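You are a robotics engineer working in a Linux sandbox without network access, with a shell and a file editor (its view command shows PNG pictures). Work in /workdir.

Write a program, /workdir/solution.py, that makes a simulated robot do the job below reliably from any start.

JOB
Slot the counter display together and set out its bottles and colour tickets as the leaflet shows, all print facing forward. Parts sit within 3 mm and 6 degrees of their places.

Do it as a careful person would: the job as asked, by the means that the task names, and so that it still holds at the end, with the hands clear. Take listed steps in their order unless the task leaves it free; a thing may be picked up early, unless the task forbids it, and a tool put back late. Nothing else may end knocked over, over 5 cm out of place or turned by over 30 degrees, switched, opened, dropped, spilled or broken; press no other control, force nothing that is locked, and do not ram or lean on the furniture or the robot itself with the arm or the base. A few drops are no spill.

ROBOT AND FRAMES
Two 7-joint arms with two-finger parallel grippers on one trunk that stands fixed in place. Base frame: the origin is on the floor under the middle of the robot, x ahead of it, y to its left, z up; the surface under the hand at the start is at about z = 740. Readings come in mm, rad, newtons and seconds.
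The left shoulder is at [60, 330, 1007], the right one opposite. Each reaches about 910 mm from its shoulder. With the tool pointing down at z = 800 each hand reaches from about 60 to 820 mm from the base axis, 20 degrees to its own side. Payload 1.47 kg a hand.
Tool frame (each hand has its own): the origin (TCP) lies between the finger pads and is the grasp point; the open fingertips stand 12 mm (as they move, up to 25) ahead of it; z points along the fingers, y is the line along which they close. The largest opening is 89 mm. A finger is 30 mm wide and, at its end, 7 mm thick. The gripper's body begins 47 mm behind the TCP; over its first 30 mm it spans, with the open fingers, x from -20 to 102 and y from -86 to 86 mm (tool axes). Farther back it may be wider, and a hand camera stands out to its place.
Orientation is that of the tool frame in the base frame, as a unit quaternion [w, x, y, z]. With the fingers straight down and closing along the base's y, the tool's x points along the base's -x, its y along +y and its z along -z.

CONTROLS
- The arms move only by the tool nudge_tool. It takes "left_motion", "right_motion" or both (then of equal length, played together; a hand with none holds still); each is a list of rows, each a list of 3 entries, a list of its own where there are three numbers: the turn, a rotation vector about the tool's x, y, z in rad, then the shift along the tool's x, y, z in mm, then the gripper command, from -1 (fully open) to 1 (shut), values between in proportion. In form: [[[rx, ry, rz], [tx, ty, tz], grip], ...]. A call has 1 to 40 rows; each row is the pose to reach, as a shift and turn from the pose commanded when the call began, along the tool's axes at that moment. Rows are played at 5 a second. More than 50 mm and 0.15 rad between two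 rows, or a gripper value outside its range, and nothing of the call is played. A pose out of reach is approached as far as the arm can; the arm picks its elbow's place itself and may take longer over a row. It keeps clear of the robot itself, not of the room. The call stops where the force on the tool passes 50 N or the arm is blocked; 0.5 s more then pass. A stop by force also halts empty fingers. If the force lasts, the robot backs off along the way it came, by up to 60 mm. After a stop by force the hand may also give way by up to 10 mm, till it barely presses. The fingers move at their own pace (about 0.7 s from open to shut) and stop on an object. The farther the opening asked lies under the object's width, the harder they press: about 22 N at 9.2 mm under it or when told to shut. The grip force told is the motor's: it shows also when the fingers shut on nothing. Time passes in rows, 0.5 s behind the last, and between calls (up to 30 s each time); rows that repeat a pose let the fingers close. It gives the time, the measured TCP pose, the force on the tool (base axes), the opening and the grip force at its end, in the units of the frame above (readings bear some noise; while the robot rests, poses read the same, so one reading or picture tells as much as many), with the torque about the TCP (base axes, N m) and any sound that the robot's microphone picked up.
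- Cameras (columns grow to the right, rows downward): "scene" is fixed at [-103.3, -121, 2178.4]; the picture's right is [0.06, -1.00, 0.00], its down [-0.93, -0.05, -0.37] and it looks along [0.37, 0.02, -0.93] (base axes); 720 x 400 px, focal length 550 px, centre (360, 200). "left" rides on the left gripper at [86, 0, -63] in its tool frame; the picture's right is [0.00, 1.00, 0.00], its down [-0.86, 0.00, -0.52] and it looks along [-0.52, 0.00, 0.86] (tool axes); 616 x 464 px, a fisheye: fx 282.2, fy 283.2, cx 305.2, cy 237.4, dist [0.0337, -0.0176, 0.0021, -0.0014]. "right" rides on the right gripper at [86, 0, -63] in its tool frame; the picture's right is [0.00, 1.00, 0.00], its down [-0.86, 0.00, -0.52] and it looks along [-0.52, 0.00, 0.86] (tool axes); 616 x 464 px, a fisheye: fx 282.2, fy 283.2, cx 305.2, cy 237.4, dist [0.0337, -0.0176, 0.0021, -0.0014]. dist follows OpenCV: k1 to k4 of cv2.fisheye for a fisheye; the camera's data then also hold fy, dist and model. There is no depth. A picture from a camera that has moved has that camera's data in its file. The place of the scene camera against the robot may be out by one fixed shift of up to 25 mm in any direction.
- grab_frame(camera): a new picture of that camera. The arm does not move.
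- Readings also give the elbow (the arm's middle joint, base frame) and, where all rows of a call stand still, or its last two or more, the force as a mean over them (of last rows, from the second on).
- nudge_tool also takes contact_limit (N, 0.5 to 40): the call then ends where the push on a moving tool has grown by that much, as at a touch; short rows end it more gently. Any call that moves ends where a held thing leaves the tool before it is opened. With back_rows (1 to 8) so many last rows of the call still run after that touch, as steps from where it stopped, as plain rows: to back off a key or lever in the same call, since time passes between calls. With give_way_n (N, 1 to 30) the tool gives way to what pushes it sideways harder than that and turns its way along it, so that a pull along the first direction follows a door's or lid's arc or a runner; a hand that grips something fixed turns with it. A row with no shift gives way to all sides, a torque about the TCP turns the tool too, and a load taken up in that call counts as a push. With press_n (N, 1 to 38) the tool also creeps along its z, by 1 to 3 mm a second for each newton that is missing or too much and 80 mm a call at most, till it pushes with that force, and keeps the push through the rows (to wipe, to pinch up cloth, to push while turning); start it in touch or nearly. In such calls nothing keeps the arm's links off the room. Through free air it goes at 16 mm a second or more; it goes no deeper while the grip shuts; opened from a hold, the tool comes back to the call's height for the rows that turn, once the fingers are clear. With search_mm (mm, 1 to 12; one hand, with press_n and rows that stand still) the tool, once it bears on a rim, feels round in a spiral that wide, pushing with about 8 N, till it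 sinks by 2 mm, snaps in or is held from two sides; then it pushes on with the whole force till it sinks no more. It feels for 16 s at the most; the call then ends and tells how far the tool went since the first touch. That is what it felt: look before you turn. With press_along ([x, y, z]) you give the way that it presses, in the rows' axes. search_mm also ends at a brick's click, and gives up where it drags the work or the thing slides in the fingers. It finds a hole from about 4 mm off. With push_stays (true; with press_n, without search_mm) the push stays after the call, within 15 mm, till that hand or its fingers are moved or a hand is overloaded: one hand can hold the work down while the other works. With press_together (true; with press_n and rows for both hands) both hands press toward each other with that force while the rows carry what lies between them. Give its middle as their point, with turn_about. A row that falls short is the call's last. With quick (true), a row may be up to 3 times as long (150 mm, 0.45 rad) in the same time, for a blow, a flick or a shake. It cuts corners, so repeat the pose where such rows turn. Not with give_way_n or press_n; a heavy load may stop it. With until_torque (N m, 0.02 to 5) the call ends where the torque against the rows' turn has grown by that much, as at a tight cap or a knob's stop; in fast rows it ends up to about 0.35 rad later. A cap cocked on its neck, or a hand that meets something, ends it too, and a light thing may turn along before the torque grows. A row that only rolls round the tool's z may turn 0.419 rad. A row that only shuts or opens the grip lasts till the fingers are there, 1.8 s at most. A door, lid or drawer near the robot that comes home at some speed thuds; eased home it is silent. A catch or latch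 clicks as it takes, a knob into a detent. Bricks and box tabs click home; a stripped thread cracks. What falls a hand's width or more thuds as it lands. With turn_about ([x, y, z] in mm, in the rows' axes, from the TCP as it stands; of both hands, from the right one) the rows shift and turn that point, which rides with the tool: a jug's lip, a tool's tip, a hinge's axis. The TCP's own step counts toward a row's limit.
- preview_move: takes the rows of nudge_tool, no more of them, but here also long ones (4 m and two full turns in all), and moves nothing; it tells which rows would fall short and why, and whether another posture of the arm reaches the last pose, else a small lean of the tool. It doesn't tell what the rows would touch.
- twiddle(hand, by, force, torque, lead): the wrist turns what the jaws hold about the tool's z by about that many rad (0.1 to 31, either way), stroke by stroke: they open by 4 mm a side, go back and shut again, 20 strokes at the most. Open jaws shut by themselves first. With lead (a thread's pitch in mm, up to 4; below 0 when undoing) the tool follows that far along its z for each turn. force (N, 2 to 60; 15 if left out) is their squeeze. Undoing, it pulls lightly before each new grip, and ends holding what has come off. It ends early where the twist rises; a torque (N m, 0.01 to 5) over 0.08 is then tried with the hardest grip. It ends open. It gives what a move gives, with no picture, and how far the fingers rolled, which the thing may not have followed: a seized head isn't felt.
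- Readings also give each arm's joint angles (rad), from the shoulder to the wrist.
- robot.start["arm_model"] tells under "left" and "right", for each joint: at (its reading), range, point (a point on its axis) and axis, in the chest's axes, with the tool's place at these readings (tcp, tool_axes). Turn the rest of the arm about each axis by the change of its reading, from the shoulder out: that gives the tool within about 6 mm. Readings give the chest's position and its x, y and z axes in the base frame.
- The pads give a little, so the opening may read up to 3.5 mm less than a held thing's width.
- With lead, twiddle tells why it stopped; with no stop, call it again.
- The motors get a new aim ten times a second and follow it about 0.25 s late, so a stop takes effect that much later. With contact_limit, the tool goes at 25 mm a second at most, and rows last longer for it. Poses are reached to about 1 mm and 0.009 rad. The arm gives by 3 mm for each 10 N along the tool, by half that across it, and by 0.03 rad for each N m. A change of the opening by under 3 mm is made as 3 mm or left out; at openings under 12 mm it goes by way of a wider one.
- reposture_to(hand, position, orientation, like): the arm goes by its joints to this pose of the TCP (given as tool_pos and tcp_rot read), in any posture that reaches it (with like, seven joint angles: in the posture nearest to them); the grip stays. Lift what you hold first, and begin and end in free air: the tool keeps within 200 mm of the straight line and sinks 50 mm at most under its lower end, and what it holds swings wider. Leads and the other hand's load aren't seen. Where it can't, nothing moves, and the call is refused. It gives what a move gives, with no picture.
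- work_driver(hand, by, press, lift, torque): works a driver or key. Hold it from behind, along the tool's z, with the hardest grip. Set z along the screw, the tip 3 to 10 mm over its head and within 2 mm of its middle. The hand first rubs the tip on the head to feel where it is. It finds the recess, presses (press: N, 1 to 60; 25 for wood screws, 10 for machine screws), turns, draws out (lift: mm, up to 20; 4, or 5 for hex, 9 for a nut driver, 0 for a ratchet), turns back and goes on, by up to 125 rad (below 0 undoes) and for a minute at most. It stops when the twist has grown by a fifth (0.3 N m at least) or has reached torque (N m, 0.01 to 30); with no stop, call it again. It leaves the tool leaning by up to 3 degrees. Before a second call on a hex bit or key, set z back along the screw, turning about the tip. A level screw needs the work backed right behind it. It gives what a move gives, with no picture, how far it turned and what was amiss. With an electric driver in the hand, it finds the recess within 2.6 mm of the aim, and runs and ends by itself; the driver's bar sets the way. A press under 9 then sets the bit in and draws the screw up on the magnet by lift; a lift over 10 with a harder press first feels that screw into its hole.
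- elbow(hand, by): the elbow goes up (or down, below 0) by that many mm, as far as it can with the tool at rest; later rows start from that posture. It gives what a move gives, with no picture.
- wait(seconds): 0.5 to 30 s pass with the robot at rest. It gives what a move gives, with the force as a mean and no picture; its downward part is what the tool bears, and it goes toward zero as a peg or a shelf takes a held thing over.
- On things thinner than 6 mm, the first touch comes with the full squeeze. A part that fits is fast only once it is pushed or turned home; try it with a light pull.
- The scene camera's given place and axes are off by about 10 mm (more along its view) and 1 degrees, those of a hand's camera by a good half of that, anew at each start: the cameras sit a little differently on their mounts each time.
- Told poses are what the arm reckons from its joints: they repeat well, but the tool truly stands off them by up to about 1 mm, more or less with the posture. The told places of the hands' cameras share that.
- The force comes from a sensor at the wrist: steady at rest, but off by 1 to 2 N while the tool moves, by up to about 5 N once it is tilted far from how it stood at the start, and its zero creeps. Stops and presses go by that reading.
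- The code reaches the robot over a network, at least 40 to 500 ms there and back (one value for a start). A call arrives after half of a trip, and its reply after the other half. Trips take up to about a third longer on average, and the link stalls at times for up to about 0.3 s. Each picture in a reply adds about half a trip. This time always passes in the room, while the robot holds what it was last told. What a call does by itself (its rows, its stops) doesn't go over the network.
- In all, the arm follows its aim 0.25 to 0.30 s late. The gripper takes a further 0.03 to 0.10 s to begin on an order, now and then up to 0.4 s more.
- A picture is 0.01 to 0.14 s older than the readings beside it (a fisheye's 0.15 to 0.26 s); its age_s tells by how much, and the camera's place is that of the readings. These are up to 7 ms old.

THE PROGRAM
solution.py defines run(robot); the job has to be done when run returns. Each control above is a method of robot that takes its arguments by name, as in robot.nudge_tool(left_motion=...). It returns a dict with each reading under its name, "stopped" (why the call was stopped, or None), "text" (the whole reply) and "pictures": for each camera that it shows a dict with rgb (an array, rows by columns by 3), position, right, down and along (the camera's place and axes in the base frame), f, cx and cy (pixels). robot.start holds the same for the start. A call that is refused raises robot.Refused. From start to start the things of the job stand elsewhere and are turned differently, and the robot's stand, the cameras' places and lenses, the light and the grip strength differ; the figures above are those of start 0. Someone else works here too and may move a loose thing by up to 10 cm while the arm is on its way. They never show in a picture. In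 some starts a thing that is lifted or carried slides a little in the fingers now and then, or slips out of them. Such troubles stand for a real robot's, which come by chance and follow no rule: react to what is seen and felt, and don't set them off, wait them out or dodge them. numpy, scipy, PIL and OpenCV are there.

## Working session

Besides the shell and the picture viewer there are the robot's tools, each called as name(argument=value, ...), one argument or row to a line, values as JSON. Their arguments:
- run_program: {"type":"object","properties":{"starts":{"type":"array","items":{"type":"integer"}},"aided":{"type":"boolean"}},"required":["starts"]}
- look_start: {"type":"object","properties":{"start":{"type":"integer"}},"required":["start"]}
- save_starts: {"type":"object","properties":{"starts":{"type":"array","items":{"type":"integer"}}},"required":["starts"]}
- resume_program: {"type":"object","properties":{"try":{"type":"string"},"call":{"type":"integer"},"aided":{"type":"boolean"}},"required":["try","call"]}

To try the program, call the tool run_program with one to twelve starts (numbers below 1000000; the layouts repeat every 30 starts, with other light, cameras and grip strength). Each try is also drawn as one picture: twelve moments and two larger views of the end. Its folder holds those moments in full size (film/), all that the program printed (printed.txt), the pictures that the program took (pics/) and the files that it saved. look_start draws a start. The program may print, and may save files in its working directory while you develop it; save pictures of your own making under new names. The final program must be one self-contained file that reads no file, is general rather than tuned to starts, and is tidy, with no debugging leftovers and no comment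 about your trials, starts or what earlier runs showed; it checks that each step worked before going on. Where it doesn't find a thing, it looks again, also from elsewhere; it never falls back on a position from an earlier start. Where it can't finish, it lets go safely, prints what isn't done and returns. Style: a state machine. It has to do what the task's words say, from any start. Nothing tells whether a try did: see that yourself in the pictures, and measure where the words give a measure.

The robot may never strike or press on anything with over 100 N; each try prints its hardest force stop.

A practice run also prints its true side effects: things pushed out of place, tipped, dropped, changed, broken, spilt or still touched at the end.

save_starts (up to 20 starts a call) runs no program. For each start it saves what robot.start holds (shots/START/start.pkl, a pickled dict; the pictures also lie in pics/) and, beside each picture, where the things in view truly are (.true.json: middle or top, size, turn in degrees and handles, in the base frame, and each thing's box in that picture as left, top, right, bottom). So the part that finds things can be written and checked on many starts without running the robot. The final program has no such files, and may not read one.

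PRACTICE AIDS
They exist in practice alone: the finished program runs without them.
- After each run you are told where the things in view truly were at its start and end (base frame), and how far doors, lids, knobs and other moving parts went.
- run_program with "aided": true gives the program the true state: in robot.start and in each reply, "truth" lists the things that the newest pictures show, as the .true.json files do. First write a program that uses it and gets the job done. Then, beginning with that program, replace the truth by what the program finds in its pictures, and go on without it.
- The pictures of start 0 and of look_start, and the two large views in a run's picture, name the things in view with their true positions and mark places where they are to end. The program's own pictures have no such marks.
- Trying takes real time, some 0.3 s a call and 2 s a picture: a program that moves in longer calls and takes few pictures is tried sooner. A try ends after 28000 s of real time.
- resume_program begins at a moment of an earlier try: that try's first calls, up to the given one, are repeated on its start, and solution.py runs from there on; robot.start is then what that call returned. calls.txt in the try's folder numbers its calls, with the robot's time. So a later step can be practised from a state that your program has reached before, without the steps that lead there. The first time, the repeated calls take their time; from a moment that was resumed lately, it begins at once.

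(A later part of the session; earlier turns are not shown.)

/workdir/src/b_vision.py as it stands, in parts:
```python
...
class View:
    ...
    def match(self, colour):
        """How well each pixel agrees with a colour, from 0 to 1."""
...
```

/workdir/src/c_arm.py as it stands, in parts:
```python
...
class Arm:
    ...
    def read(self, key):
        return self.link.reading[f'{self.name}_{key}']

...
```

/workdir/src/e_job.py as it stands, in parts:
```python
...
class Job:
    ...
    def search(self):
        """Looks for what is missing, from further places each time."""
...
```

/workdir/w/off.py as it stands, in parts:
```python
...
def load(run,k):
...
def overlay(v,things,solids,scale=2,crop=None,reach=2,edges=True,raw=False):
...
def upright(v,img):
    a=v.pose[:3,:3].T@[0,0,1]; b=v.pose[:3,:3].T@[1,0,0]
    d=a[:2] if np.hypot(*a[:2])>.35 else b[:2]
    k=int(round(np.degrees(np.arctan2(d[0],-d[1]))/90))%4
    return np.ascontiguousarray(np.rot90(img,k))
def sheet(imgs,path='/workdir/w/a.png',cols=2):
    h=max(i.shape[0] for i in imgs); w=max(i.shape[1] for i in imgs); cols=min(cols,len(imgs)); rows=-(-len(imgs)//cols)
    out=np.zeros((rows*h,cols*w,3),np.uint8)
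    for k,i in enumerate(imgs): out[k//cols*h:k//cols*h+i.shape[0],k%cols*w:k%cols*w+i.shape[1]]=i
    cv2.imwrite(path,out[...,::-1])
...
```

View /workdir/runs/016_start1/film.png

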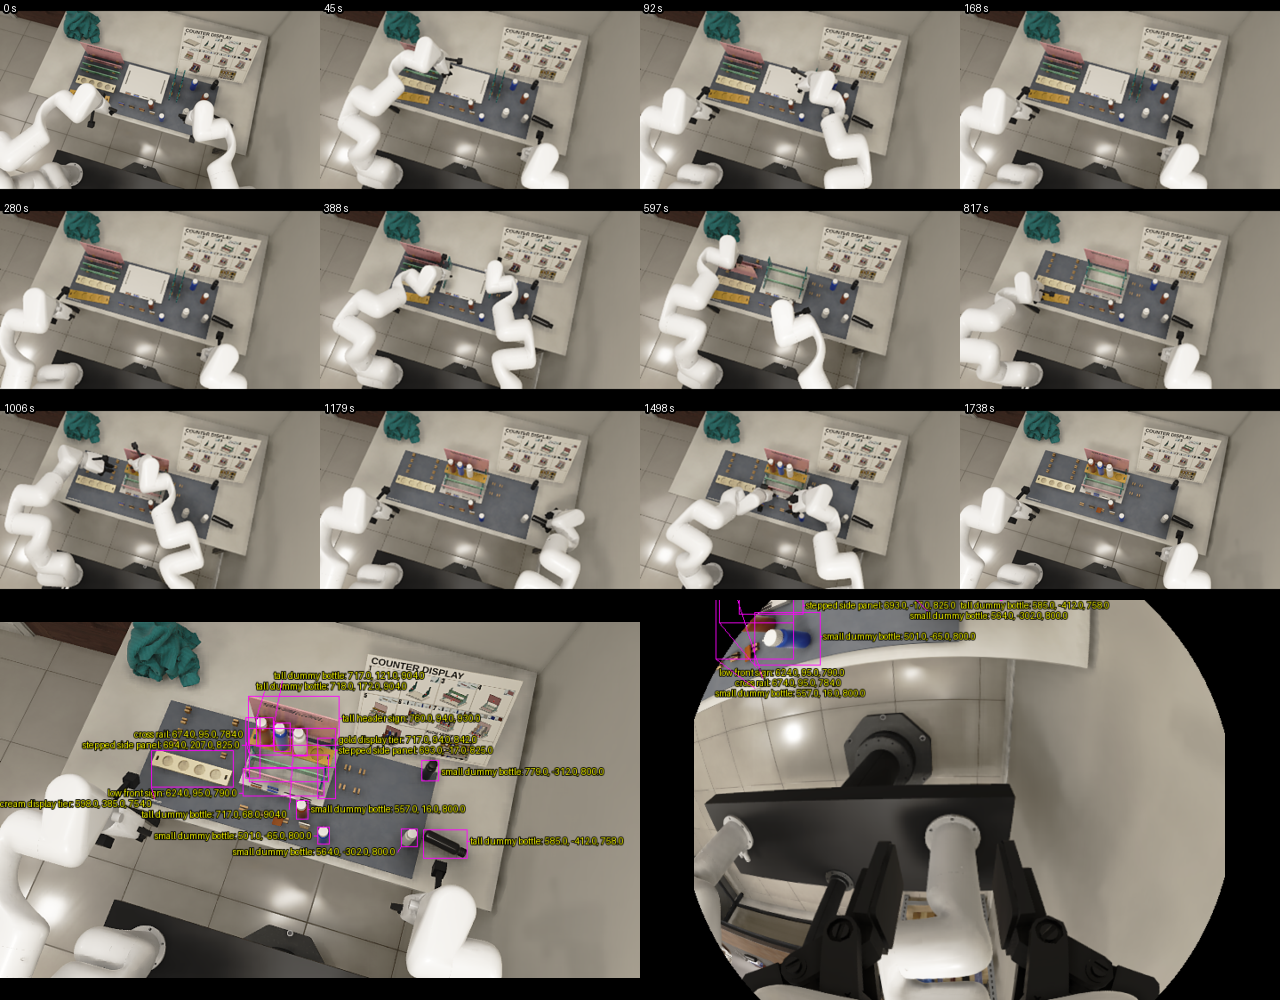

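```bash
cd /workdir; cat runs/016_start1/log.txt | cut -c1-170 | grep -v "  low" | grep -v "closed\|misfit\|plan tall black" | awk '$1>=1195' | head -70; cd w; FULL=1 SZ=616 COLS=3 python - <<'E'
import off,numpy as np
from off import *
J,V,T,d=load('016_1',1)
imgs=[upright(v,overlay(v,T,J.solids,1)) for v in V[8:11]]
for v in V[8:11]:
    m=(v.match('cream')*255).astype(np.uint8); imgs.append(upright(v,np.dstack([m]*3)))
sheet(imgs,cols=3)
print([a.camera.balance for a in J.arms])
E
```

```text
1195 #612 found tall black bottle [0.11, 0.61] [ -88.1 -444.6   -8. ] r[ 77.6  66.  -75.1] err [-1.4 -0.9 -2. ] tilt 91
1195 #612 == approach tall black bottle real 1971
1225 #616 f48 hover 1 0.33 moved [ 0.5  2.4 -0.3] [ 1.5 -1.5 -0. ] [ -85.7 -444.7   -8.5] r[ 77.5  64.2 -77. ] err [-0.6 -0.7 -0.9] tilt 91
1225 #616 == search tall black bottle real 1997
1239 #625 found tall black bottle [0.13, 0.6] [ -88.1 -444.6   -8. ] r[ 77.6  66.1 -75. ] err [-1.3 -0.8 -2.1] tilt 91
1239 #625 == approach tall black bottle real 2034
1269 #629 f49 hover 1 0.3 moved [ 0.5  2.6 -0.3] [ 1.5 -1.7  0. ] [ -85.5 -444.7   -8.4] r[ 77.3  64.1 -77. ] err [-0.3 -0.7 -0.7] tilt 91
1269 #629 == search tall black bottle real 2059
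1284 #639 found tall black bottle [0.1, 0.62] [ -88.2 -444.6   -7.7] r[ 77.6  66.1 -75. ] err [-1.4 -0.9 -1.8] tilt 91
1284 #639 == approach tall black bottle real 2094
1311 #643 f50 hover 1 0.25 moved [0.3 2.7 0.4] [ 1.9 -1.9  0. ] [ -85.6 -445.4   -8. ] r[ 77.5  63.8 -77.4] err [-0.9 -1.4 -0.1] tilt 91
1311 #643 == search tall black bottle real 2115
1326 #653 found tall black bottle [0.11, 0.6] [ -87.8 -444.9   -7.9] r[ 77.8  66.1 -75. ] err [-1.1 -1.2 -2.2] tilt 91
1326 #653 == approach tall black bottle real 2150
1355 #658 f51 hover 1 0.33 moved [-0.7  1.5  2.1] [ 1.5 -1.1  0. ] [ -86.6 -447.2   -7.3] r[ 78.   64.6 -76.7] err [-1.5 -3.2 -0.4] tilt 91
1355 #658 == search tall black bottle real 2174
1370 #668 found tall black bottle [0.13, 0.59] [ -88.  -444.7   -7.8] r[ 77.6  66.  -75.1] err [-1.3 -0.9 -1.9] tilt 91
1370 #668 == approach tall black bottle real 2208
1370 #668 TROUBLE there is no way to grasp the tall black bottle
1370 #668 == recover tall black bottle real 2209
1394 #671 == approach amber ticket real 2227
1394 #671 plan amber ticket 18 [((4.0), 'left', [-10.0, 0.0, 40.0], 0, 0, 8, 0)]
1404 #676 f52 hover 1 0.76 moved [ 0.5  0.  -0.1] [ 0.  -0.2  0. ] [-160.2  -32.   -18.2] r[ 0.1  0.2 -0.1] 
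1445 #698 f53 held 3 0.71 moved [ 0.7 -0.2 -1.2] [-0.  -2.4  0. ] 
1462 #711 f54 held 1 0.44 moved [-10.5  -0.   15. ] [ 0.  11.8  0. ] 
1462 #711 TROUBLE the amber ticket is not down in its seat
1462 #711 == recover amber ticket real 2345
1487 #724 f55 held 2 0.42 moved [-17.   -0.    4.7] [-0.  12.6  0. ] err [-22.8  -1.1  17. ] tilt 11
1548 #775 TROUBLE the amber ticket does not go in
1548 #775 == recover amber ticket real 2639
1559 #780 TROUBLE the amber ticket met something over its place
1559 #780 == recover amber ticket real 2675
1565 #783 TROUBLE the amber ticket met something over its place
1565 #783 == recover amber ticket real 2690
1571 #786 TROUBLE the amber ticket met something over its place
1571 #786 == recover amber ticket real 2707
1577 #789 TROUBLE the amber ticket met something over its place
1577 #789 == recover amber ticket real 2722
1583 #792 TROUBLE the amber ticket met something over its place
1583 #792 == recover amber ticket real 2738
1585 #793 == put_back amber ticket real 2743
1587 #794 STOP stopped in row 5 (left hand): the held thing left the tool; the commanded pose is now the measured o
1587 #794 TROUBLE the amber ticket left the fingers
1587 #794 == recover amber ticket real 2747
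1603 #800 == search amber ticket real 2761
1614 #809 found amber ticket [0.27] None
1632 #822 found amber ticket [0.21] None
1645 #831 found amber ticket [0.2] None
1660 #840 found amber ticket [0.26] None
1660 #840 == approach blue ticket real 2823
1660 #840 plan blue ticket 14 [((3.5), 'right', [-11.0, 0.0, 41.0], -1, 0, 14, 0)]
1670 #845 f56 hover 1 0.81 moved [ 0.6  0.2 -0.4] [-0.1 -1.4  1.2] [-159.9   95.9  -18.1] r[-0.1 -2.6  0.3] err [  7.1 111.3   6.8] tilt 91
1697 #864 f57 held 3 0.69 moved [-2.4 -0.2  0.5] [-0.  -0.2 -0. ] 
1712 #874 f58 held 1 0.05 moved [-7.1 -0.   7.4] [-0.   9.2  0. ] 
1719 #881 f59 inspect 2 0.78 moved [ 8.5 -0.5 -6.5] [ 0.  -9.2  0. ] [-83.7  26.1 -11.7] r[ 0.4 -0.   0.2] 
1719 #881 == approach white ticket real 2935
1719 #881 plan white ticket 20 []
1719 #881 TROUBLE there is no way to grasp the white ticket
1719 #881 == recover white ticket real 2935
1738 #889 == approach white ticket real 2952
1738 #889 plan white ticket 20 []
1738 #889 TROUBLE there is no way to grasp the white ticket
1738 #889 == recover white ticket real 2952
1738 #889 == approach white ticket real 2952
1738 #889 plan white ticket 20 []
1738 #889 TROUBLE there is no way to grasp the white ticket
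1738 #889 == recover white ticket real 2952
1738 #889 == approach white ticket real 2952
1738 #889 plan white ticket 20 []
1738 #889 TROUBLE there is no way to grasp the white ticket
[array([0.92101264, 1.0014921 , 1.096408  ], dtype=float32), array([0.97732216, 0.9992489 , 1.025375  ], dtype=float32)]
```

View /workdir/w/a.png

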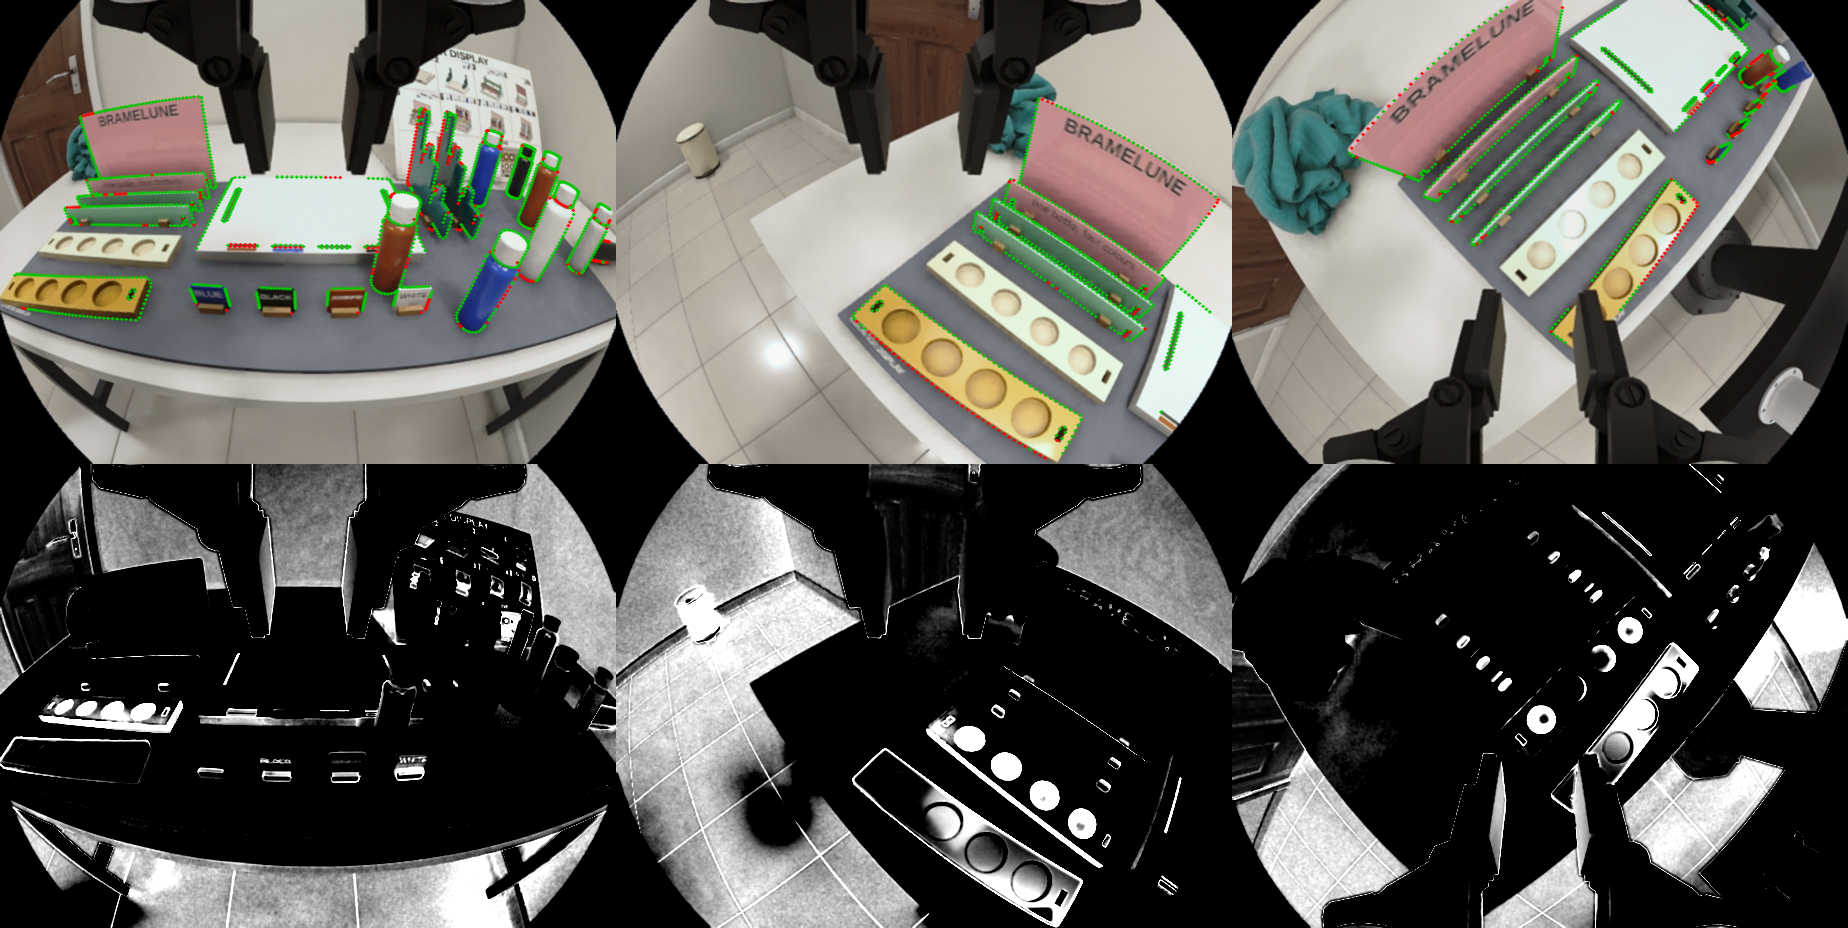

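```bash
cd /workdir; cat > w/lg.sh <<'E'
#!/bin/bash
# brief log: only odd things
python3 - "$@" <<'P'
import sys,re,glob
run=sys.argv[1]; d=run if '/' in run else sorted(glob.glob('/workdir/runs/%s*start%s'%tuple(run.split('_'))))[0]
L=open(d+'/log.txt').read().split('\n'); cur=''; low=0; last=None; rep=0
def out(s):
    global last,rep
    k=re.sub(r'^\s*\d+ #\d+ ','',s)
    if k==last: rep+=1; return
    if rep: print(f'    (x{rep} more)'); rep=0
    last=k; print(s[:175])
for l in L:
    w=l.split()
    if len(w)<3: continue
    k=w[2]
    if k=='low':
        if 'MET' in l: low+=1
        continue
    if k=='==' :
        if low>4: out(f'     [{cur}: {low} contacts]')
        low=0
        if w[3]=='approach': cur=' '.join(w[4:-2])
        if w[3] in('search','put_back'): out(l)
        continue
    if k=='found':
        sh=[float(x) for x in re.search(r'\[(.*?)\]',l).group(1).split(',') if x.strip()] or [0]
        e=re.search(r'err \[(.*?)\]',l)
        if max(sh)<.55 or (e and 'ticket' not in l and max(abs(float(x)) for x in e.group(1).split())>2.5): out(l)
    elif re.match(r'f\d+',k):
        e=re.search(r'err \[(.*?)\]',l); m=re.search(r'moved \[(.*?)\] \[(.*?)\]',l)
        mv=max(abs(float(x)) for x in m.group(1).split()); rt=max(abs(float(x)) for x in m.group(2).split())
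        if float(w[5])<.4 or (e and 'ticket' not in cur and max(abs(float(x)) for x in e.group(1).split())>2.5) or mv>4 or rt>3: out(l.replace(' moved',' '+cur+' mv'))
    elif k=='misfit':
        if float(w[3])>2 or float(w[4])>2.5: out(l+' '+cur)
    elif k in('TROUBLE','STOP','END','SOUND','NOTE'): out(l)
P
E
chmod +x w/lg.sh; for s in 3 6; do echo "=== $s"; w/lg.sh 016_$s; done
```

```text
=== 3
 131 #63 found cream tier [0.55] [175.9 207.3 -25.9] r[-0.1  0.1 -0.9] err [  1.  -15.    0.9] tilt 0
 131 #63 == search  real 355
 169 #67 f2 hover 1 0.35 left side panel mv [-2.1 -0.4 -0.3] [0.3 0.  0.1] [  17.6 -170.5  -18.6] r[ 0.3  0.1 -0. ] err [-0.9 -0.2  0.5] tilt 0
 169 #67 == search left side panel real 383
 219 #91 TROUBLE the left side panel met something over its place
 248 #104 f4 held 2 0.38 left side panel mv [  1.8  -0.2 -24.4] [ 0.1 -2.   0.1] err [-0.8 -0.2  4.1] tilt 0
 326 #159 TROUBLE the left side panel does not go in
     [left side panel: 19 contacts]
 355 #173 f5 held 2 0.57 left side panel mv [ 0.7  1.4 -4.1] [0.6 0.2 0.1] err [0.2 0.4 1. ] tilt 1
     [header sign: 5 contacts]
 862 #438 STOP stopped in row 12 (right hand): the arm was blocked; the commanded pose is now the measured one
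 862 #438 TROUBLE the right arm did not get through: stopped in row 12 (right hand): the arm was blocked; the commanded pose is now the measured one
 872 #441 STOP stopped in row 2 (right hand): the arm was blocked (forearm on something outside); the commanded pos
 872 #441 TROUBLE the right arm did not get through: stopped in row 2 (right hand): the arm was blocked (forearm on something outside); the commanded pose is now the measured 
 884 #447 f32 hover 1 0.73 cream tier mv [-1.4  0.6 -1. ] [0.4 0.1 0. ] [174.5 207.9 -26.8] r[ 0.3  0.2 -0.9] err [ -0.4 -14.4  -0.1] tilt 0
 889 #450 TROUBLE the fingers met something on their way to the cream tier
 909 #457 f33 hover 1 0.78 cream tier mv [ 0.2  0.  -0. ] [0.1 0.  0. ] [174.7 207.9 -26.9] r[ 0.3  0.2 -0.9] err [ -0.2 -14.4  -0.2] tilt 0
 915 #460 TROUBLE the fingers met something on their way to the cream tier
 931 #466 f34 hover 1 0.64 cream tier mv [0.7 0.6 0.1] [-0.9 -0.1 -0.1] [175.5 208.4 -26.8] r[-0.5  0.1 -0.9] err [ -0.4 -13.8  -0.1] tilt 0
 937 #469 TROUBLE the fingers met something on their way to the cream tier
 949 #474 f35 hover 1 0.62 cream tier mv [-0.1  0.   0.2] [ 0.  -0.1 -0.1] [175.3 208.5 -26.5] r[-0.5  0.1 -1. ] err [ -0.6 -13.7   0.2] tilt 0
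 955 #477 TROUBLE the fingers met something on their way to the cream tier
 969 #482 f36 hover 1 0.62 cream tier mv [ 0.  -0.3  0.3] [ 0.  0. -0.] [175.4 208.2 -26.3] r[-0.5  0.1 -1. ] err [  0.4 -14.    0.4] tilt 0
 976 #485 TROUBLE the fingers met something on their way to the cream tier
 988 #490 f37 hover 1 0.7 cream tier mv [-0.6 -0.2 -0.4] [0.6 0.  0.1] [174.8 208.  -26.7] r[ 0.1  0.1 -0.9] err [ -1.1 -14.3  -0. ] tilt 0
 994 #493 TROUBLE the fingers met something on their way to the cream tier
1064 #531 TROUBLE there is no way to grasp the tall amber bottle
    (x5 more)
1226 #614 misfit 2.12 0.32 tall blue bottle
1381 #690 f56 held 1 0.25 tall black bottle mv [-0.6 -0.5 -3. ] [-0.4  0.4  0. ] err [ 0.5  0.8 -2.9] tilt 0
1390 #697 f57 inspect 2 0.39 tall black bottle mv [-2.9  2.2  2.1] [ 1.1  0.8 -0. ] [ 29.8 -76.8  72.8] r[ 1.   1.2 -0. ] err [-1.6  0.8 -0.8] tilt 0
1466 #736 f60 held 1 0.11 amber ticket mv [ 1.5 -0.   0. ] [-0.  -0.2 -0. ] 
1475 #743 misfit 2.2 0.39 amber ticket
1621 #833 TROUBLE the blue ticket does not go in
     [blue ticket: 22 contacts]
1679 #860 f65 held 1 0.05 blue ticket mv [-6.3  0.   7.2] [0.  0.2 0. ] 
1688 #867 f66 inspect 2 0.8 blue ticket mv [ 6.6  0.5 -8.2] [-0.1 -0.6 -0.4] [-84.   25.9 -12. ] r[-0.1 -0.1 -0.3] 
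1688 #867 misfit 2.02 0.35 blue ticket
1734 #893 f68 held 3 0.7 white ticket mv [ 0.5 -0.2 -2.4] [-0.1 -3.1 -0. ] 
1746 #900 TROUBLE nothing bears the white ticket
1778 #922 f70 held 1 0.0 white ticket mv [0. 0. 0.] [-0. -0. -0.] 
1801 #937 f72 hover 1 0.1 black ticket mv [-0.2  0.3  0. ] [-0.  -1.1 -0. ] [-160.9   32.4  -18.9] r[-0.1 -0.8 -0.7] 
1801 #937 == search black ticket real 3004
1816 #946 found black ticket [0.0, 0.24, 0.0, 0.0] None
1846 #962 found black ticket [0.0, 0.0, 0.0, 0.0] None
1862 #971 found black ticket [0.0, 0.45, 0.0, 0.0] [-161.    32.1  -18.5] r[-0.   1.9 -1.8] 
1871 #976 f73 hover 1 0.06 black ticket mv [-0.1 -0.1  0. ] [-0.  -0.7  0. ] [-161.1   32.   -18.5] r[-0.   1.2 -1.8] 
1871 #976 == search black ticket real 3080
1890 #986 found black ticket [0.0, 0.25, 0.0, 0.0] None
1929 #1008 found black ticket [0.0, 0.0, 0.0, 0.0] None
1943 #1017 found black ticket [0.0, 0.43, 0.0, 0.0] [-160.9   32.2  -18.5] r[-0.   1.9 -1.8] 
1953 #1022 f74 hover 1 0.08 black ticket mv [-0.3 -0.1  0. ] [ 0.  -1.4 -0. ] [-161.2   32.1  -18.5] r[-0.   0.5 -1.8] 
1953 #1022 == search black ticket real 3169
1972 #1032 found black ticket [0.0, 0.25, 0.0, 0.0] None
2009 #1054 found black ticket [0.0, 0.0, 0.0, 0.0] None
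2023 #1063 found black ticket [0.0, 0.45, 0.0, 0.0] [-161.    32.3  -18.6] r[-0.   1.3 -1.8] 
2072 #1087 f76 held 3 0.8 black ticket mv [ 2.1  0.4 -1.2] [ 0.1 -5.7  0. ] 
2147 #1143 f78 inspect 2 0.83 black ticket mv [-2.1  0.3 -4.2] [-0.1 -0.1 -0.2] [-84.4 -77.9 -12.1] r[-0.  -0.2 -0.3] 
2147 #1143 misfit 2.12 0.28 black ticket
     [black ticket: 15 contacts]
2166 #1148 END ['cream tier', 'small amber bottle', 'small blue bottle', 'small white bottle', 'small black bottle'] troubles 18 pics 169 real 3536
=== 6
 118 #66 found blue ticket [0.47, 0.0, 0.0] [-160.4   96.6  -17.9] r[ 0.1 -1.1 -0.1] 
 118 #66 found black ticket [0.52] [-160.4   32.3  -18.3] r[-0.  -0.9 -0.4] 
 118 #66 == search  real 369
 560 #299 f21 inspect 2 0.52 header sign mv [ 1.4 -1.5 -1.4] [ 1.4 -0.7  1. ] [-17.9 288.9 -18.5] r[ 1.7 -0.8  1. ] err [ 7.1 -4.7 -1.2] tilt 5
 560 #299 misfit 3.72 1.91 header sign
     [header sign: 9 contacts]
 810 #437 misfit 2.65 0.37 cream tier
     [gold tier: 6 contacts]
1023 #555 f43 held 3 0.38 tall blue bottle mv [-0.9  1.1 -0.3] [0.2 0.1 0. ] err [ 0.7  0.1 -0.7] tilt 0
1034 #563 f44 held 1 0.5 tall blue bottle mv [ 0.4 -0.3 13.5] [-1.1 -1.1  0. ] err [-0.6  0.6 12.6] tilt 0
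1034 #563 TROUBLE the tall blue bottle is not down in its seat
1056 #576 f45 held 3 0.3 tall blue bottle mv [ -0.2   0.5 -13.5] [0.7 0.6 0. ] err [ 0.5 -0.8 -0.7] tilt 1
1056 #576 TROUBLE the tall blue bottle is not seen in the fingers
1076 #588 f46 held 3 0.33 tall blue bottle mv [ 0.4 -0.   1.1] [0.3 0.1 0. ] err [ 0.2  0.2 13.8] tilt 1
1076 #588 TROUBLE the tall blue bottle is not seen in the fingers
1097 #600 f47 held 3 0.3 tall blue bottle mv [ 0.2 -0.3  0.2] [0.2 0.1 0. ] err [-0.1  0.2 12.9] tilt 1
1097 #600 TROUBLE the tall blue bottle is not seen in the fingers
1117 #612 f48 held 3 0.3 tall blue bottle mv [ -0.2   0.5 -13.4] [0.9 0.7 0. ] err [ 0.4  0.2 -0.7] tilt 1
1117 #612 TROUBLE the tall blue bottle is not seen in the fingers
1139 #624 f49 held 3 0.32 tall blue bottle mv [ 0.2  0.3 -0.2] [ 0.  -0.2  0. ] err [-0.2 -0.1 12.9] tilt 1
1139 #624 TROUBLE the tall blue bottle is not seen in the fingers
1160 #636 f50 held 3 0.28 tall blue bottle mv [0.3 0.3 1.5] [0.3 0.1 0. ] err [ 0.3 -0.5 14.8] tilt 1
1160 #636 TROUBLE the tall blue bottle is not seen in the fingers
1160 #636 == put_back tall blue bottle real 1958
1197 #652 f51 held 3 0.59 tall blue bottle mv [ -0.6   0.1 -13.4] [ 0.9  1.1 -0. ] err [ 0.1  0.  -0.1] tilt 1
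1341 #741 f60 held 1 0.48 tall black bottle mv [ 0.8  0.3 -2.4] [-0.2  0.8  0. ] err [ 1.9  0.3 -2.8] tilt 0
1348 #748 f61 inspect 2 0.41 tall black bottle mv [-1.3 -0.5 -0.1] [ 0.7 -1.1 -0.1] [ 32.3 -78.5  72.5] r[ 0.2 -0.3 -0. ] err [ 0.3 -0.9 -2.9] tilt 0
1644 #914 f76 held 1 0.56 small black bottle mv [-5.7  1.   1. ] [ 0.3  1.8 -0. ] err [-3.3  0.   0.6] tilt 1
1651 #921 f77 inspect 2 0.54 small black bottle mv [ 4.7 -1.4 -0.9] [-1.  -2.2  0.1] [-27.9 -78.8  38.3] r[-0.6 -0.  -0. ] err [ 0.4 -0.5 -0.4] tilt 0
1714 #958 f80 held 1 0.35 amber ticket mv [-3.5  0.   3.5] [ 0. -3.  0.] 
1787 #1003 f84 held 1 0.05 blue ticket mv [2.1 0.  0.9] [-0.  -5.9 -0. ] 
1794 #1010 f85 inspect 2 0.77 blue ticket mv [-2.3  0.1 -0.5] [ 0.5  6.4 -0.1] [-83.9  25.6 -12.1] r[ 0.1 -0.  -0.3] 
1794 #1010 misfit 2.11 0.27 blue ticket
1853 #1044 f88 held 1 0.0 white ticket mv [-0.  0. -0.] [ 0.  0. -0.] 
1940 #1100 misfit 2.42 0.09 black ticket
1971 #1112 END ['tall blue bottle'] troubles 7 pics 178 real 3198
```

```bash
cd /workdir; for s in 7 8; do echo "=== $s"; w/lg.sh 016_$s; done
```

```text
=== 7
 131 #78 == search  real 365
     [header sign: 6 contacts]
 571 #314 f22 hover 1 0.85 front sign mv [ 0.1 -1.8 -0.1] [-0.  -0.9  0. ] [ 57.4 287.9 -17.8] r[-0.  -0.4 -0. ] err [-0.6 -2.6  0.9] tilt 0
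 726 #405 misfit 2.04 0.34 header sign
     [cream tier: 5 contacts]
 841 #473 f34 hover 1 0.64 gold tier mv [-0.5 -6.   0.2] [0.1 0.  0.1] [-166.9  284.   -18.4] r[-0.1  0.  -0. ] err [-0.8 -6.7  0.4] tilt 0
 846 #476 TROUBLE the fingers met something on their way to the gold tier
 860 #485 f35 hover 1 0.62 gold tier mv [ 0.1 -0.4  0.1] [ 0.1  0.  -0. ] [-166.8  283.6  -18.2] r[-0.  0. -0.] err [-0.7 -7.1  0.6] tilt 0
 865 #488 TROUBLE the fingers met something on their way to the gold tier
 879 #497 f36 hover 1 0.62 gold tier mv [-0.1 -0.1 -0. ] [ 0.1 -0.  -0. ] [-166.9  283.5  -18.3] r[ 0.  0. -0.] err [-0.8 -7.2  0.5] tilt 0
 884 #500 TROUBLE the fingers met something on their way to the gold tier
 898 #509 f37 hover 1 0.72 gold tier mv [ 0.6 -1.1 -0.6] [0.6 0.  0. ] [-166.2  282.4  -18.9] r[ 0.6  0.1 -0. ] err [-0.1 -8.4 -0.1] tilt 0
 903 #512 TROUBLE the fingers met something on their way to the gold tier
 914 #517 f38 hover 1 0.72 gold tier mv [ 0.1 -0.2 -0.4] [0.1 0.  0. ] [-166.1  282.2  -19.3] r[ 0.8  0.1 -0. ] err [-0.  -8.6 -0.4] tilt 0
 918 #520 TROUBLE the fingers met something on their way to the gold tier
 929 #525 f39 hover 1 0.72 gold tier mv [0.1 0.3 0. ] [ 0.   0.  -0.1] [-166.1  282.5  -19.2] r[ 0.8  0.1 -0.1] err [ 0.  -8.3 -0.4] tilt 0
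 933 #528 TROUBLE the fingers met something on their way to the gold tier
 944 #533 f40 hover 1 0.7 gold tier mv [-0.2  0.2  0.2] [-0.1 -0.   0. ] [-166.3  282.6  -19. ] r[ 0.7  0.1 -0. ] err [-0.2 -8.2 -0.2] tilt 0
 949 #536 TROUBLE the fingers met something on their way to the gold tier
1251 #721 f55 held 1 0.18 small black bottle mv [ 0.2 -0.8  0. ] [-0.2 -0.1 -0. ] err [ 0.4 -1.8  1.3] tilt 0
     [amber ticket: 8 contacts]
1426 #834 TROUBLE the left arm did not get through: it fell short
    (x6 more)
1552 #920 == put_back blue ticket real 2440
1575 #939 f63 held 1 0.0 blue ticket mv [0. 0. 0.] [0. 0. 0.] 
1661 #1000 f67 held 1 0.41 white ticket mv [ -4.9  -0.1 -13.6] [ -0.  -12.1   0.1] 
1668 #1007 f68 inspect 2 0.69 white ticket mv [ 7.2 -0.8 12.1] [-0.3 12.1  0.1] [-84.2 -26.5 -12.1] r[-0.  -0.1  0.1] 
1668 #1007 misfit 2.2 0.15 white ticket
1721 #1042 TROUBLE the left arm did not get through: it fell short
    (x6 more)
1954 #1199 == put_back black ticket real 3147
1959 #1203 TROUBLE the left arm did not get through: it fell short
    (x7 more)
1981 #1224 == put_back black ticket real 3199
2011 #1243 END ['gold tier', 'tall amber bottle', 'tall blue bottle', 'tall white bottle', 'tall black bottle', 'blue ticket', 'black ticket'] troubles 29 pics 130 real 3245
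=== 8
 116 #63 found small white bottle [0.44, 0.0] [ 280.4 -293.1  -26.1] r[-0. -0. -0.] err [314.8 200.2  36.2] tilt 90
 116 #63 == search  real 532
 261 #131 TROUBLE the right side panel is not down in its seat
     [header sign: 10 contacts]
 699 #394 STOP stopped in row 4 (right hand): the arm was blocked (forearm on something outside); the commanded pos
 699 #394 TROUBLE the right arm did not get through: stopped in row 4 (right hand): the arm was blocked (forearm on something outside); the commanded pose is now the measured 
 839 #478 misfit 2.27 1.26 gold tier
 918 #523 STOP stopped in row 12 (right hand): the arm was blocked (forearm on something outside); the commanded po
 918 #523 TROUBLE the right arm did not get through: stopped in row 12 (right hand): the arm was blocked (forearm on something outside); the commanded pose is now the measured
 969 #552 f45 held 3 0.38 tall blue bottle mv [1.  0.3 1.1] [ 0.3 -0.2  0. ] err [-1.4 -0.7  0.4] tilt 0
 980 #560 f46 held 1 0.51 tall blue bottle mv [-0.3  0.2 -3. ] [-0.3 -0.3  0. ] err [-1.3  0.2 -2.6] tilt 0
1277 #741 TROUBLE there is no way to grasp the small white bottle
    (x6 more)
1442 #843 f70 held 1 0.0 amber ticket mv [ 0. -0. -0.] [-0. -0.  0.] 
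     [amber ticket: 5 contacts]
1530 #898 f74 held 1 0.32 blue ticket mv [-3.1  0.   2.8] [-0. -6.  0.] 
1537 #905 f75 inspect 2 0.78 blue ticket mv [ 2.   0.7 -2.8] [-0.2  5.7 -0.3] [-84.8  26.  -11.7] r[-0.3 -0.2 -0.1] 
     [blue ticket: 8 contacts]
1602 #942 f78 held 1 0.56 white ticket mv [-9.9  0.1 -4.6] [  0.  -17.9   0. ] 
1610 #949 f79 inspect 2 0.75 white ticket mv [10.7  0.3  2.2] [-0.2 18.   0.3] [-84.2 -26.  -11.6] r[-0.3 -0.1 -0.1] 
1672 #984 f82 held 1 0.41 black ticket mv [ 2.6  0.  -0.3] [ 0. -9. -0.] 
1679 #991 f83 inspect 2 0.73 black ticket mv [-1.8  0.3  0.9] [-0.3  9.  -0.3] [-83.7 -77.8 -10.7] r[-0.4  0.  -0. ] 
1697 #997 END ['small white bottle'] troubles 10 pics 152 real 3001
```

```bash
cd /workdir; awk '$1>=434 && $1<=442' runs/016_start3/calls.log | cut -c1-260; echo; awk '($1>=391 && $1<=396) || ($1>=521 && $1<=524)' runs/016_start8/calls.log | cut -c1-260; grep cal runs/016_start{3,8,6,7}/log.txt | cut -c1-120; grep "chest" runs/016_start3/calls.txt | head -2; python - <<'E'
import pickle
for i in (0,1,3,6,7,8):
    s=pickle.load(open(f'/workdir/shots/{i}/start.pkl','rb')); print(i,s['chest position'],s['chest axes'])
E
```

```text
434 854.7 nudge_tool left 8 6 [710.7, 157.6, 1070.2] [-0.007, 0.714, 0.065, 0.892, 0.649, 1.522, -1.552] [291.0, 328.1, 1193.8] F [-0.2, 0.3, 0.1] [0.0, -0.01, 0.02] 14.8 None
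438 861.5 nudge_tool right 12 None [374.1, -188.3, 1065.4] [0.672, -0.649, -0.117, 2.391, -0.244, 1.199, 0.719] [-41.9, -418.8, 1272.1] F [0.0, -0.1, -0.1] [0.01, -0.02, 0.01] 16.8 stopped in row 12 (right hand): the arm was blocked; the commanded pose is now 
439 866.8 nudge_tool left 21 None [324.6, 330.8, 1116.6] [-0.147, -0.703, 0.087, 2.21, 0.058, 1.634, -0.082] [-88.2, 304.1, 1264.0] F [0.3, 0.2, -0.2] [0.0, 0.06, 0.0] 14.8 None
440 868.6 nudge_tool right 4 None [374.0, -188.2, 1130.4] [0.665, -0.62, -0.094, 2.187, -0.22, 1.368, 0.684] [-36.8, -413.0, 1276.0] F [-0.4, -0.2, 0.2] [0.04, -0.06, 0.02] 16.8 None
441 871.8 nudge_tool right 2 None [355.9, -239.9, 1121.3] [0.585, -0.679, -0.147, 2.213, -0.182, 1.477, 0.511] [-56.1, -416.0, 1268.0] F [-0.4, -0.2, 0.1] [0.02, -0.06, 0.01] 16.8 stopped in row 2 (right hand): the arm was blocked (forearm on something outside
442 873.2 reposture_to right 0 None [355.7, -239.6, 1121.3] [0.346, -0.668, 0.005, 2.217, -0.072, 1.459, 0.394] [-72.0, -377.2, 1269.0] F [-0.3, -0.2, 0.1] [0.03, -0.06, 0.02] 16.8 None

391 692.4 nudge_tool right 7 None [484.8, 100.3, 1075.0] [1.173, 0.223, -0.159, 1.663, -0.805, 1.134, 1.597] [112.0, -226.8, 1280.9] F [0.6, 0.0, 0.9] [-0.08, 0.16, 0.0] 30.0 None
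392 694.7 nudge_tool right 8 None [399.6, -129.6, 1096.2] [1.091, -0.543, -0.316, 2.234, -0.48, 1.218, 1.045] [23.9, -434.0, 1284.0] F [0.1, 0.0, 0.6] [-0.06, 0.07, 0.02] 30.0 None
393 696.0 reposture_to right 0 None [399.8, -129.5, 1096.2] [0.667, -0.506, 0.003, 2.243, -0.279, 1.152, 0.874] [-16.1, -389.1, 1289.0] F [0.7, 0.1, 0.7] [-0.06, 0.14, 0.02] 30.0 None
394 698.8 nudge_tool right 4 None [356.5, -240.9, 1107.6] [0.564, -0.689, -0.143, 2.26, -0.173, 1.436, 0.508] [-60.0, -414.9, 1265.7] F [0.5, -0.4, 0.2] [0.04, 0.08, 0.02] 30.0 stopped in row 4 (right hand): the arm was blocked (forearm on something outside); 
395 702.8 nudge_tool left 16 None [415.9, 288.4, 1106.2] [-0.262, -0.553, 0.251, 2.173, 0.201, 1.356, -0.435] [-43.9, 289.1, 1283.0] F [-0.1, 0.1, 0.1] [-0.02, -0.01, -0.03] 14.8 None
396 704.1 reposture_to left 0 None [415.7, 288.6, 1106.2] [0.087, -0.531, 0.0, 2.176, 0.047, 1.337, -0.291] [-43.0, 339.1, 1286.1] F [0.0, 0.2, 0.0] [-0.03, 0.0, -0.02] 14.8 None
522 915.2 reposture_to right 0 None [482.3, 119.7, 975.2] [0.92, 0.283, 0.014, 1.785, -0.574, 0.834, 1.276] [139.9, -224.1, 1274.0] F [0.6, -0.5, 0.6] [0.0, 0.13, 0.06] 30.0 None
523 918.4 nudge_tool right 12 None [371.9, -196.6, 1073.7] [0.756, -0.623, -0.223, 2.313, -0.222, 1.306, 0.599] [-26.0, -427.2, 1275.0] F [0.7, -0.3, 0.5] [0.03, 0.12, 0.03] 30.0 stopped in row 12 (right hand): the arm was blocked (forearm on something outside
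524 919.7 nudge_tool left 2 None [660.4, 226.4, 1052.1] [0.408, 0.223, -0.356, 1.639, 0.379, 1.023, -0.862] [171.0, 302.1, 1282.1] F [0.2, -0.5, 0.0] [0.08, 0.05, -0.02] 36.6 None
runs/016_start3/log.txt: 131 #63 cal 0.93 8 7 [633.25 145.62 766.93] [-0.6  0.6  0.8] [ -3.9  -2.   -5.7 -10.1   7.7   1
runs/016_start8/log.txt: 116 #63 cal 0.92 8 7 [631.85 145.35 766.19] [-0.5  1.1 -0.9] [ 1.8 -1.7 -2.7 -9.5 -2.3  0.6] [-
runs/016_start6/log.txt: 118 #66 cal 0.93 8 7 [583.06 144.87 765.23] [0.4 2.5 0.5] [-1.1 -5.6 -4.7 -0.9  8.  -2.2] [ -5.
runs/016_start7/log.txt: 131 #78 cal 0.93 8 7 [482.36  94.45 766.96] [-0.7  0.2  0.9] [-1.8 -5.2  9.4  0.7  3.3 -1.5] [ 
0 [-0.1, -0.1, 1007.2] [[1.0, 0.0004, 0.0], [-0.0004, 1.0, 0.0], [0.0, 0.0, 1.0]]
1 [-0.0, -0.1, 1007.1] [[1.0, 0.0, 0.0], [0.0, 1.0, 0.0], [0.0, 0.0, 1.0]]
3 [-0.1, -0.0, 1007.2] [[1.0, 0.0, 0.0], [0.0, 1.0, 0.0], [0.0, 0.0, 1.0]]
6 [0.0, -0.2, 1007.1] [[1.0, 0.0, 0.0], [0.0, 1.0, 0.0], [0.0, 0.0, 1.0]]
7 [-0.0, -0.0, 1007.1] [[1.0, 0.0004, 0.0], [-0.0004, 1.0, 0.0], [0.0, 0.0, 1.0]]
8 [-0.0, 0.1, 1007.1] [[1.0, 0.0004, 0.0], [-0.0004, 1.0, 0.0], [0.0, 0.0, 1.0]]
```

View /workdir/runs/016_start3/film.png

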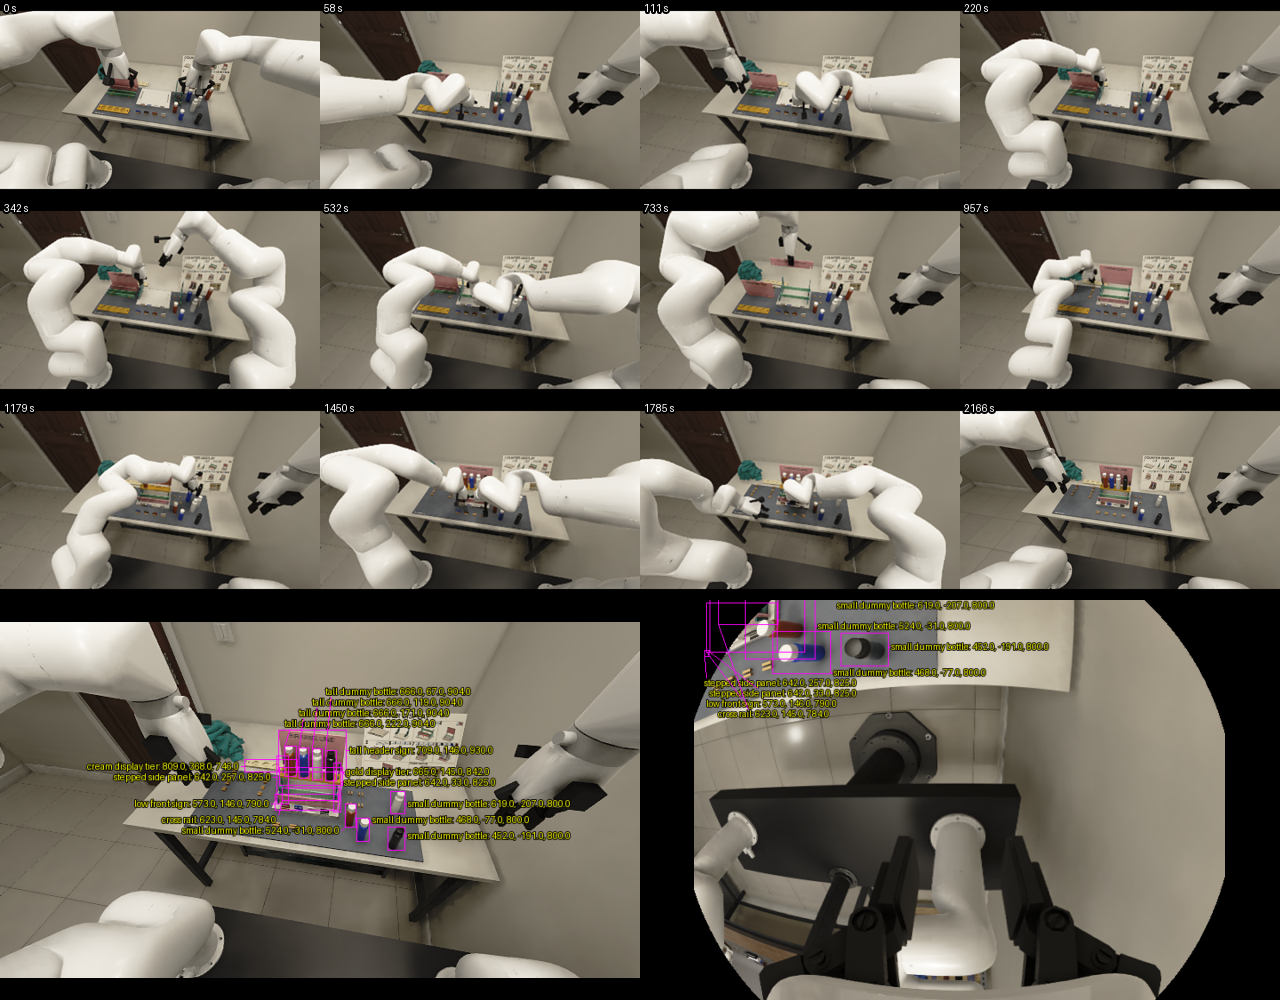

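```bash
cd /workdir; awk '($1>=826 && $1<=840) || ($1>=1036 && $1<=1044)' runs/016_start7/calls.log | cut -c1-200; grep -n "plan.*ticket" runs/016_start7/log.txt | head; grep -n "^83[34]\b" runs/016_start7/calls.txt | cut -c1-600
```

```text
826 1417.9 nudge_tool left 1 None [181.1, 141.3, 1181.1] [1.236, -1.023, 0.096, 2.286, -0.316, 1.613, 0.96] [-18.0, 539.0, 1204.1] F [-0.2, 0.3, 0.9] [-0.07, 0.04, -0.06] 44.9 None
827 1418.9 reposture_to left 0 None [180.9, 141.3, 1181.2] [1.415, -1.011, 0.033, 2.276, -0.401, 1.662, 1.072] [23.8, 548.0, 1207.1] F [0.5, 0.0, 0.4] [-0.03, 0.09, -0.04] 44.9 None
828 1419.7 nudge_tool left 1 None [172.8, 130.5, 1178.5] [1.401, -0.97, 0.087, 2.272, -0.407, 1.656, 1.164] [20.1, 537.8, 1216.1] F [0.3, 0.1, 0.6] [-0.03, 0.08, -0.05] 44.9 None
829 1420.7 reposture_to left 0 None [172.8, 130.7, 1178.4] [1.534, -0.965, 0.038, 2.269, -0.469, 1.698, 1.244] [50.1, 541.1, 1217.0] F [0.4, -0.1, 0.4] [-0.02, 0.07, -0.03] 44.9 None
830 1421.5 nudge_tool left 1 None [162.8, 118.1, 1177.6] [1.515, -0.916, 0.094, 2.26, -0.473, 1.691, 1.347] [43.9, 529.9, 1227.2] F [-0.3, -0.3, 1.2] [-0.01, 0.05, -0.02] 44.9 None
831 1422.6 reposture_to left 0 None [163.2, 118.2, 1177.6] [1.642, -0.906, 0.04, 2.25, -0.525, 1.738, 1.419] [72.2, 527.8, 1229.0] F [0.2, -0.4, 0.2] [0.03, 0.02, 0.0] 44.9 None
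832 1423.7 nudge_tool left 2 None [144.1, 94.9, 1174.4] [1.574, -0.775, 0.159, 2.204, -0.525, 1.747, 1.581] [52.1, 498.0, 1252.9] F [-0.1, 0.3, 0.1] [-0.06, -0.02, -0.06] 44.9 None
833 1424.7 reposture_to left 0 None [144.2, 94.6, 1174.0] [1.77, -0.754, 0.056, 2.192, -0.593, 1.817, 1.681] [88.9, 490.0, 1256.0] F [0.2, 0.0, 0.6] [-0.03, 0.08, -0.03] 44.9 None
834 1426.0 nudge_tool left 4 None [120.4, 66.2, 1171.2] [1.688, -0.552, 0.18, 2.084, -0.588, 1.876, 1.885] [63.0, 440.1, 1284.1] F [0.2, -0.1, 0.7] [-0.03, 0.08, -0.03] 44.9 None
835 1427.1 nudge_tool right 2 None [387.3, 120.3, 856.3] [1.293, 0.353, -0.312, 1.988, -0.155, 0.693, -2.021] [115.9, -192.0, 1265.0] F [0.2, -0.5, -0.7] [0.1, 0.01, 0.04] 34.0 None
836 1428.1 nudge_tool right 1 None [387.7, 119.9, 835.3] [1.283, 0.389, -0.304, 2.002, -0.154, 0.642, -2.016] [120.0, -183.1, 1259.0] F [0.5, -0.5, -0.7] [0.1, 0.04, 0.04] 34.0 None
837 1429.4 nudge_tool right 3 3 [387.3, 120.5, 825.7] [1.279, 0.408, -0.298, 2.005, -0.154, 0.62, -2.011] [122.0, -179.0, 1255.9] F [0.1, -0.5, -0.6] [0.09, -0.01, 0.05] 34.0 None
838 1430.8 elbow left 0 None [120.4, 66.2, 1171.2] [1.688, -0.553, 0.178, 2.084, -0.588, 1.874, 1.885] [64.0, 440.1, 1284.0] F [0.3, -0.2, 0.9] [-0.03, 0.1, -0.02] 44.9 None
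839 1432.6 nudge_tool left 17 None [120.6, 66.1, 1250.7] [1.656, -0.466, 0.208, 1.796, -0.635, 2.04, 1.763] [57.0, 416.1, 1292.1] F [0.2, 0.2, 0.4] [-0.06, 0.04, -0.06] 44.9 None
840 1433.8 nudge_tool right 2 None [386.3, 120.7, 855.4] [1.278, 0.351, -0.295, 1.99, -0.166, 0.693, -2.014] [116.8, -193.1, 1265.0] F [0.4, -0.2, -1.0] [0.06, 0.03, 0.04] 34.0 None
1036 1713.8 nudge_tool left 3 None [209.0, 116.3, 1162.8] [0.733, -0.663, 0.169, 2.039, 0.033, 1.765, 1.602] [-50.0, 416.7, 1270.1] F [0.1, 0.5, 0.3] [-0.07, 0.03, 0.01] 44.9 None
1037 1714.9 reposture_to left 0 None [208.6, 116.4, 1162.3] [0.963, -0.651, 0.038, 2.04, -0.045, 1.763, 1.709] [-18.9, 440.0, 1272.1] F [0.3, 0.1, -0.1] [-0.02, 0.06, 0.0] 44.9 None
1038 1716.1 nudge_tool left 3 None [184.6, 105.2, 1160.6] [0.993, -0.653, 0.192, 2.053, -0.152, 1.777, 1.723] [-22.9, 439.0, 1270.9] F [0.3, 0.2, 0.3] [-0.03, 0.06, -0.01] 44.9 None
1039 1717.3 reposture_to left 0 None [184.2, 104.8, 1160.6] [1.323, -0.634, 0.002, 2.047, -0.258, 1.813, 1.871] [28.0, 457.0, 1274.1] F [0.1, 0.0, 0.4] [-0.03, 0.03, 0.0] 44.9 None
1040 1718.7 nudge_tool left 4 None [149.8, 91.1, 1155.9] [1.367, -0.599, 0.201, 2.082, -0.384, 1.841, 1.885] [25.0, 448.1, 1278.0] F [0.2, -0.2, 0.6] [0.0, 0.02, 0.0] 44.9 None
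1041 1719.8 reposture_to left 0 None [150.1, 91.6, 1155.5] [1.592, -0.583, 0.061, 2.075, -0.447, 1.888, 1.983] [58.9, 446.9, 1281.0] F [0.4, 0.0, 0.5] [-0.03, 0.07, 0.0] 44.9 None
1042 1721.2 nudge_tool left 4 None [121.7, 79.5, 1152.7] [1.63, -0.545, 0.211, 2.117, -0.548, 1.901, 1.991] [55.3, 437.9, 1283.9] F [0.3, -0.4, 0.5] [0.0, 0.07, 0.0] 44.9 None
1043 1722.5 nudge_tool right 2 None [385.2, 16.5, 858.0] [0.986, 0.063, -0.098, 2.391, -0.632, 0.513, -1.726] [102.9, -274.0, 1295.9] F [0.3, 0.1, -0.5] [0.03, 0.02, 0.02] 34.0 None
1044 1723.3 nudge_tool right 1 None [386.2, 16.3, 836.7] [0.979, 0.117, -0.105, 2.393, -0.668, 0.464, -1.688] [113.2, -261.0, 1291.9] F [0.5, 0.0, -0.3] [0.04, 0.05, 0.03] 34.0 None
183:1258 #728 plan amber ticket 18 [((4.3), 'left', [-10.0, 0.0, 40.0], 0, 0, 8, 0)]
200:1356 #793 plan blue ticket 14 [((6.6), 'right', [-11.0, 0.0, 41.0], 0, 0, 14, 0)]
227:1583 #946 plan white ticket 20 [((2.1), 'right', [-11.0, 0.0, 41.0], 0, 0, 14, 0)]
238:1668 #1007 plan black ticket 16 [((6.3), 'right', [-13.0, 0.0, 42.0], 0, 0, 22, 0)]
833:833 1424.7 s reposture_to
834:834 1426.0 s nudge_tool
```

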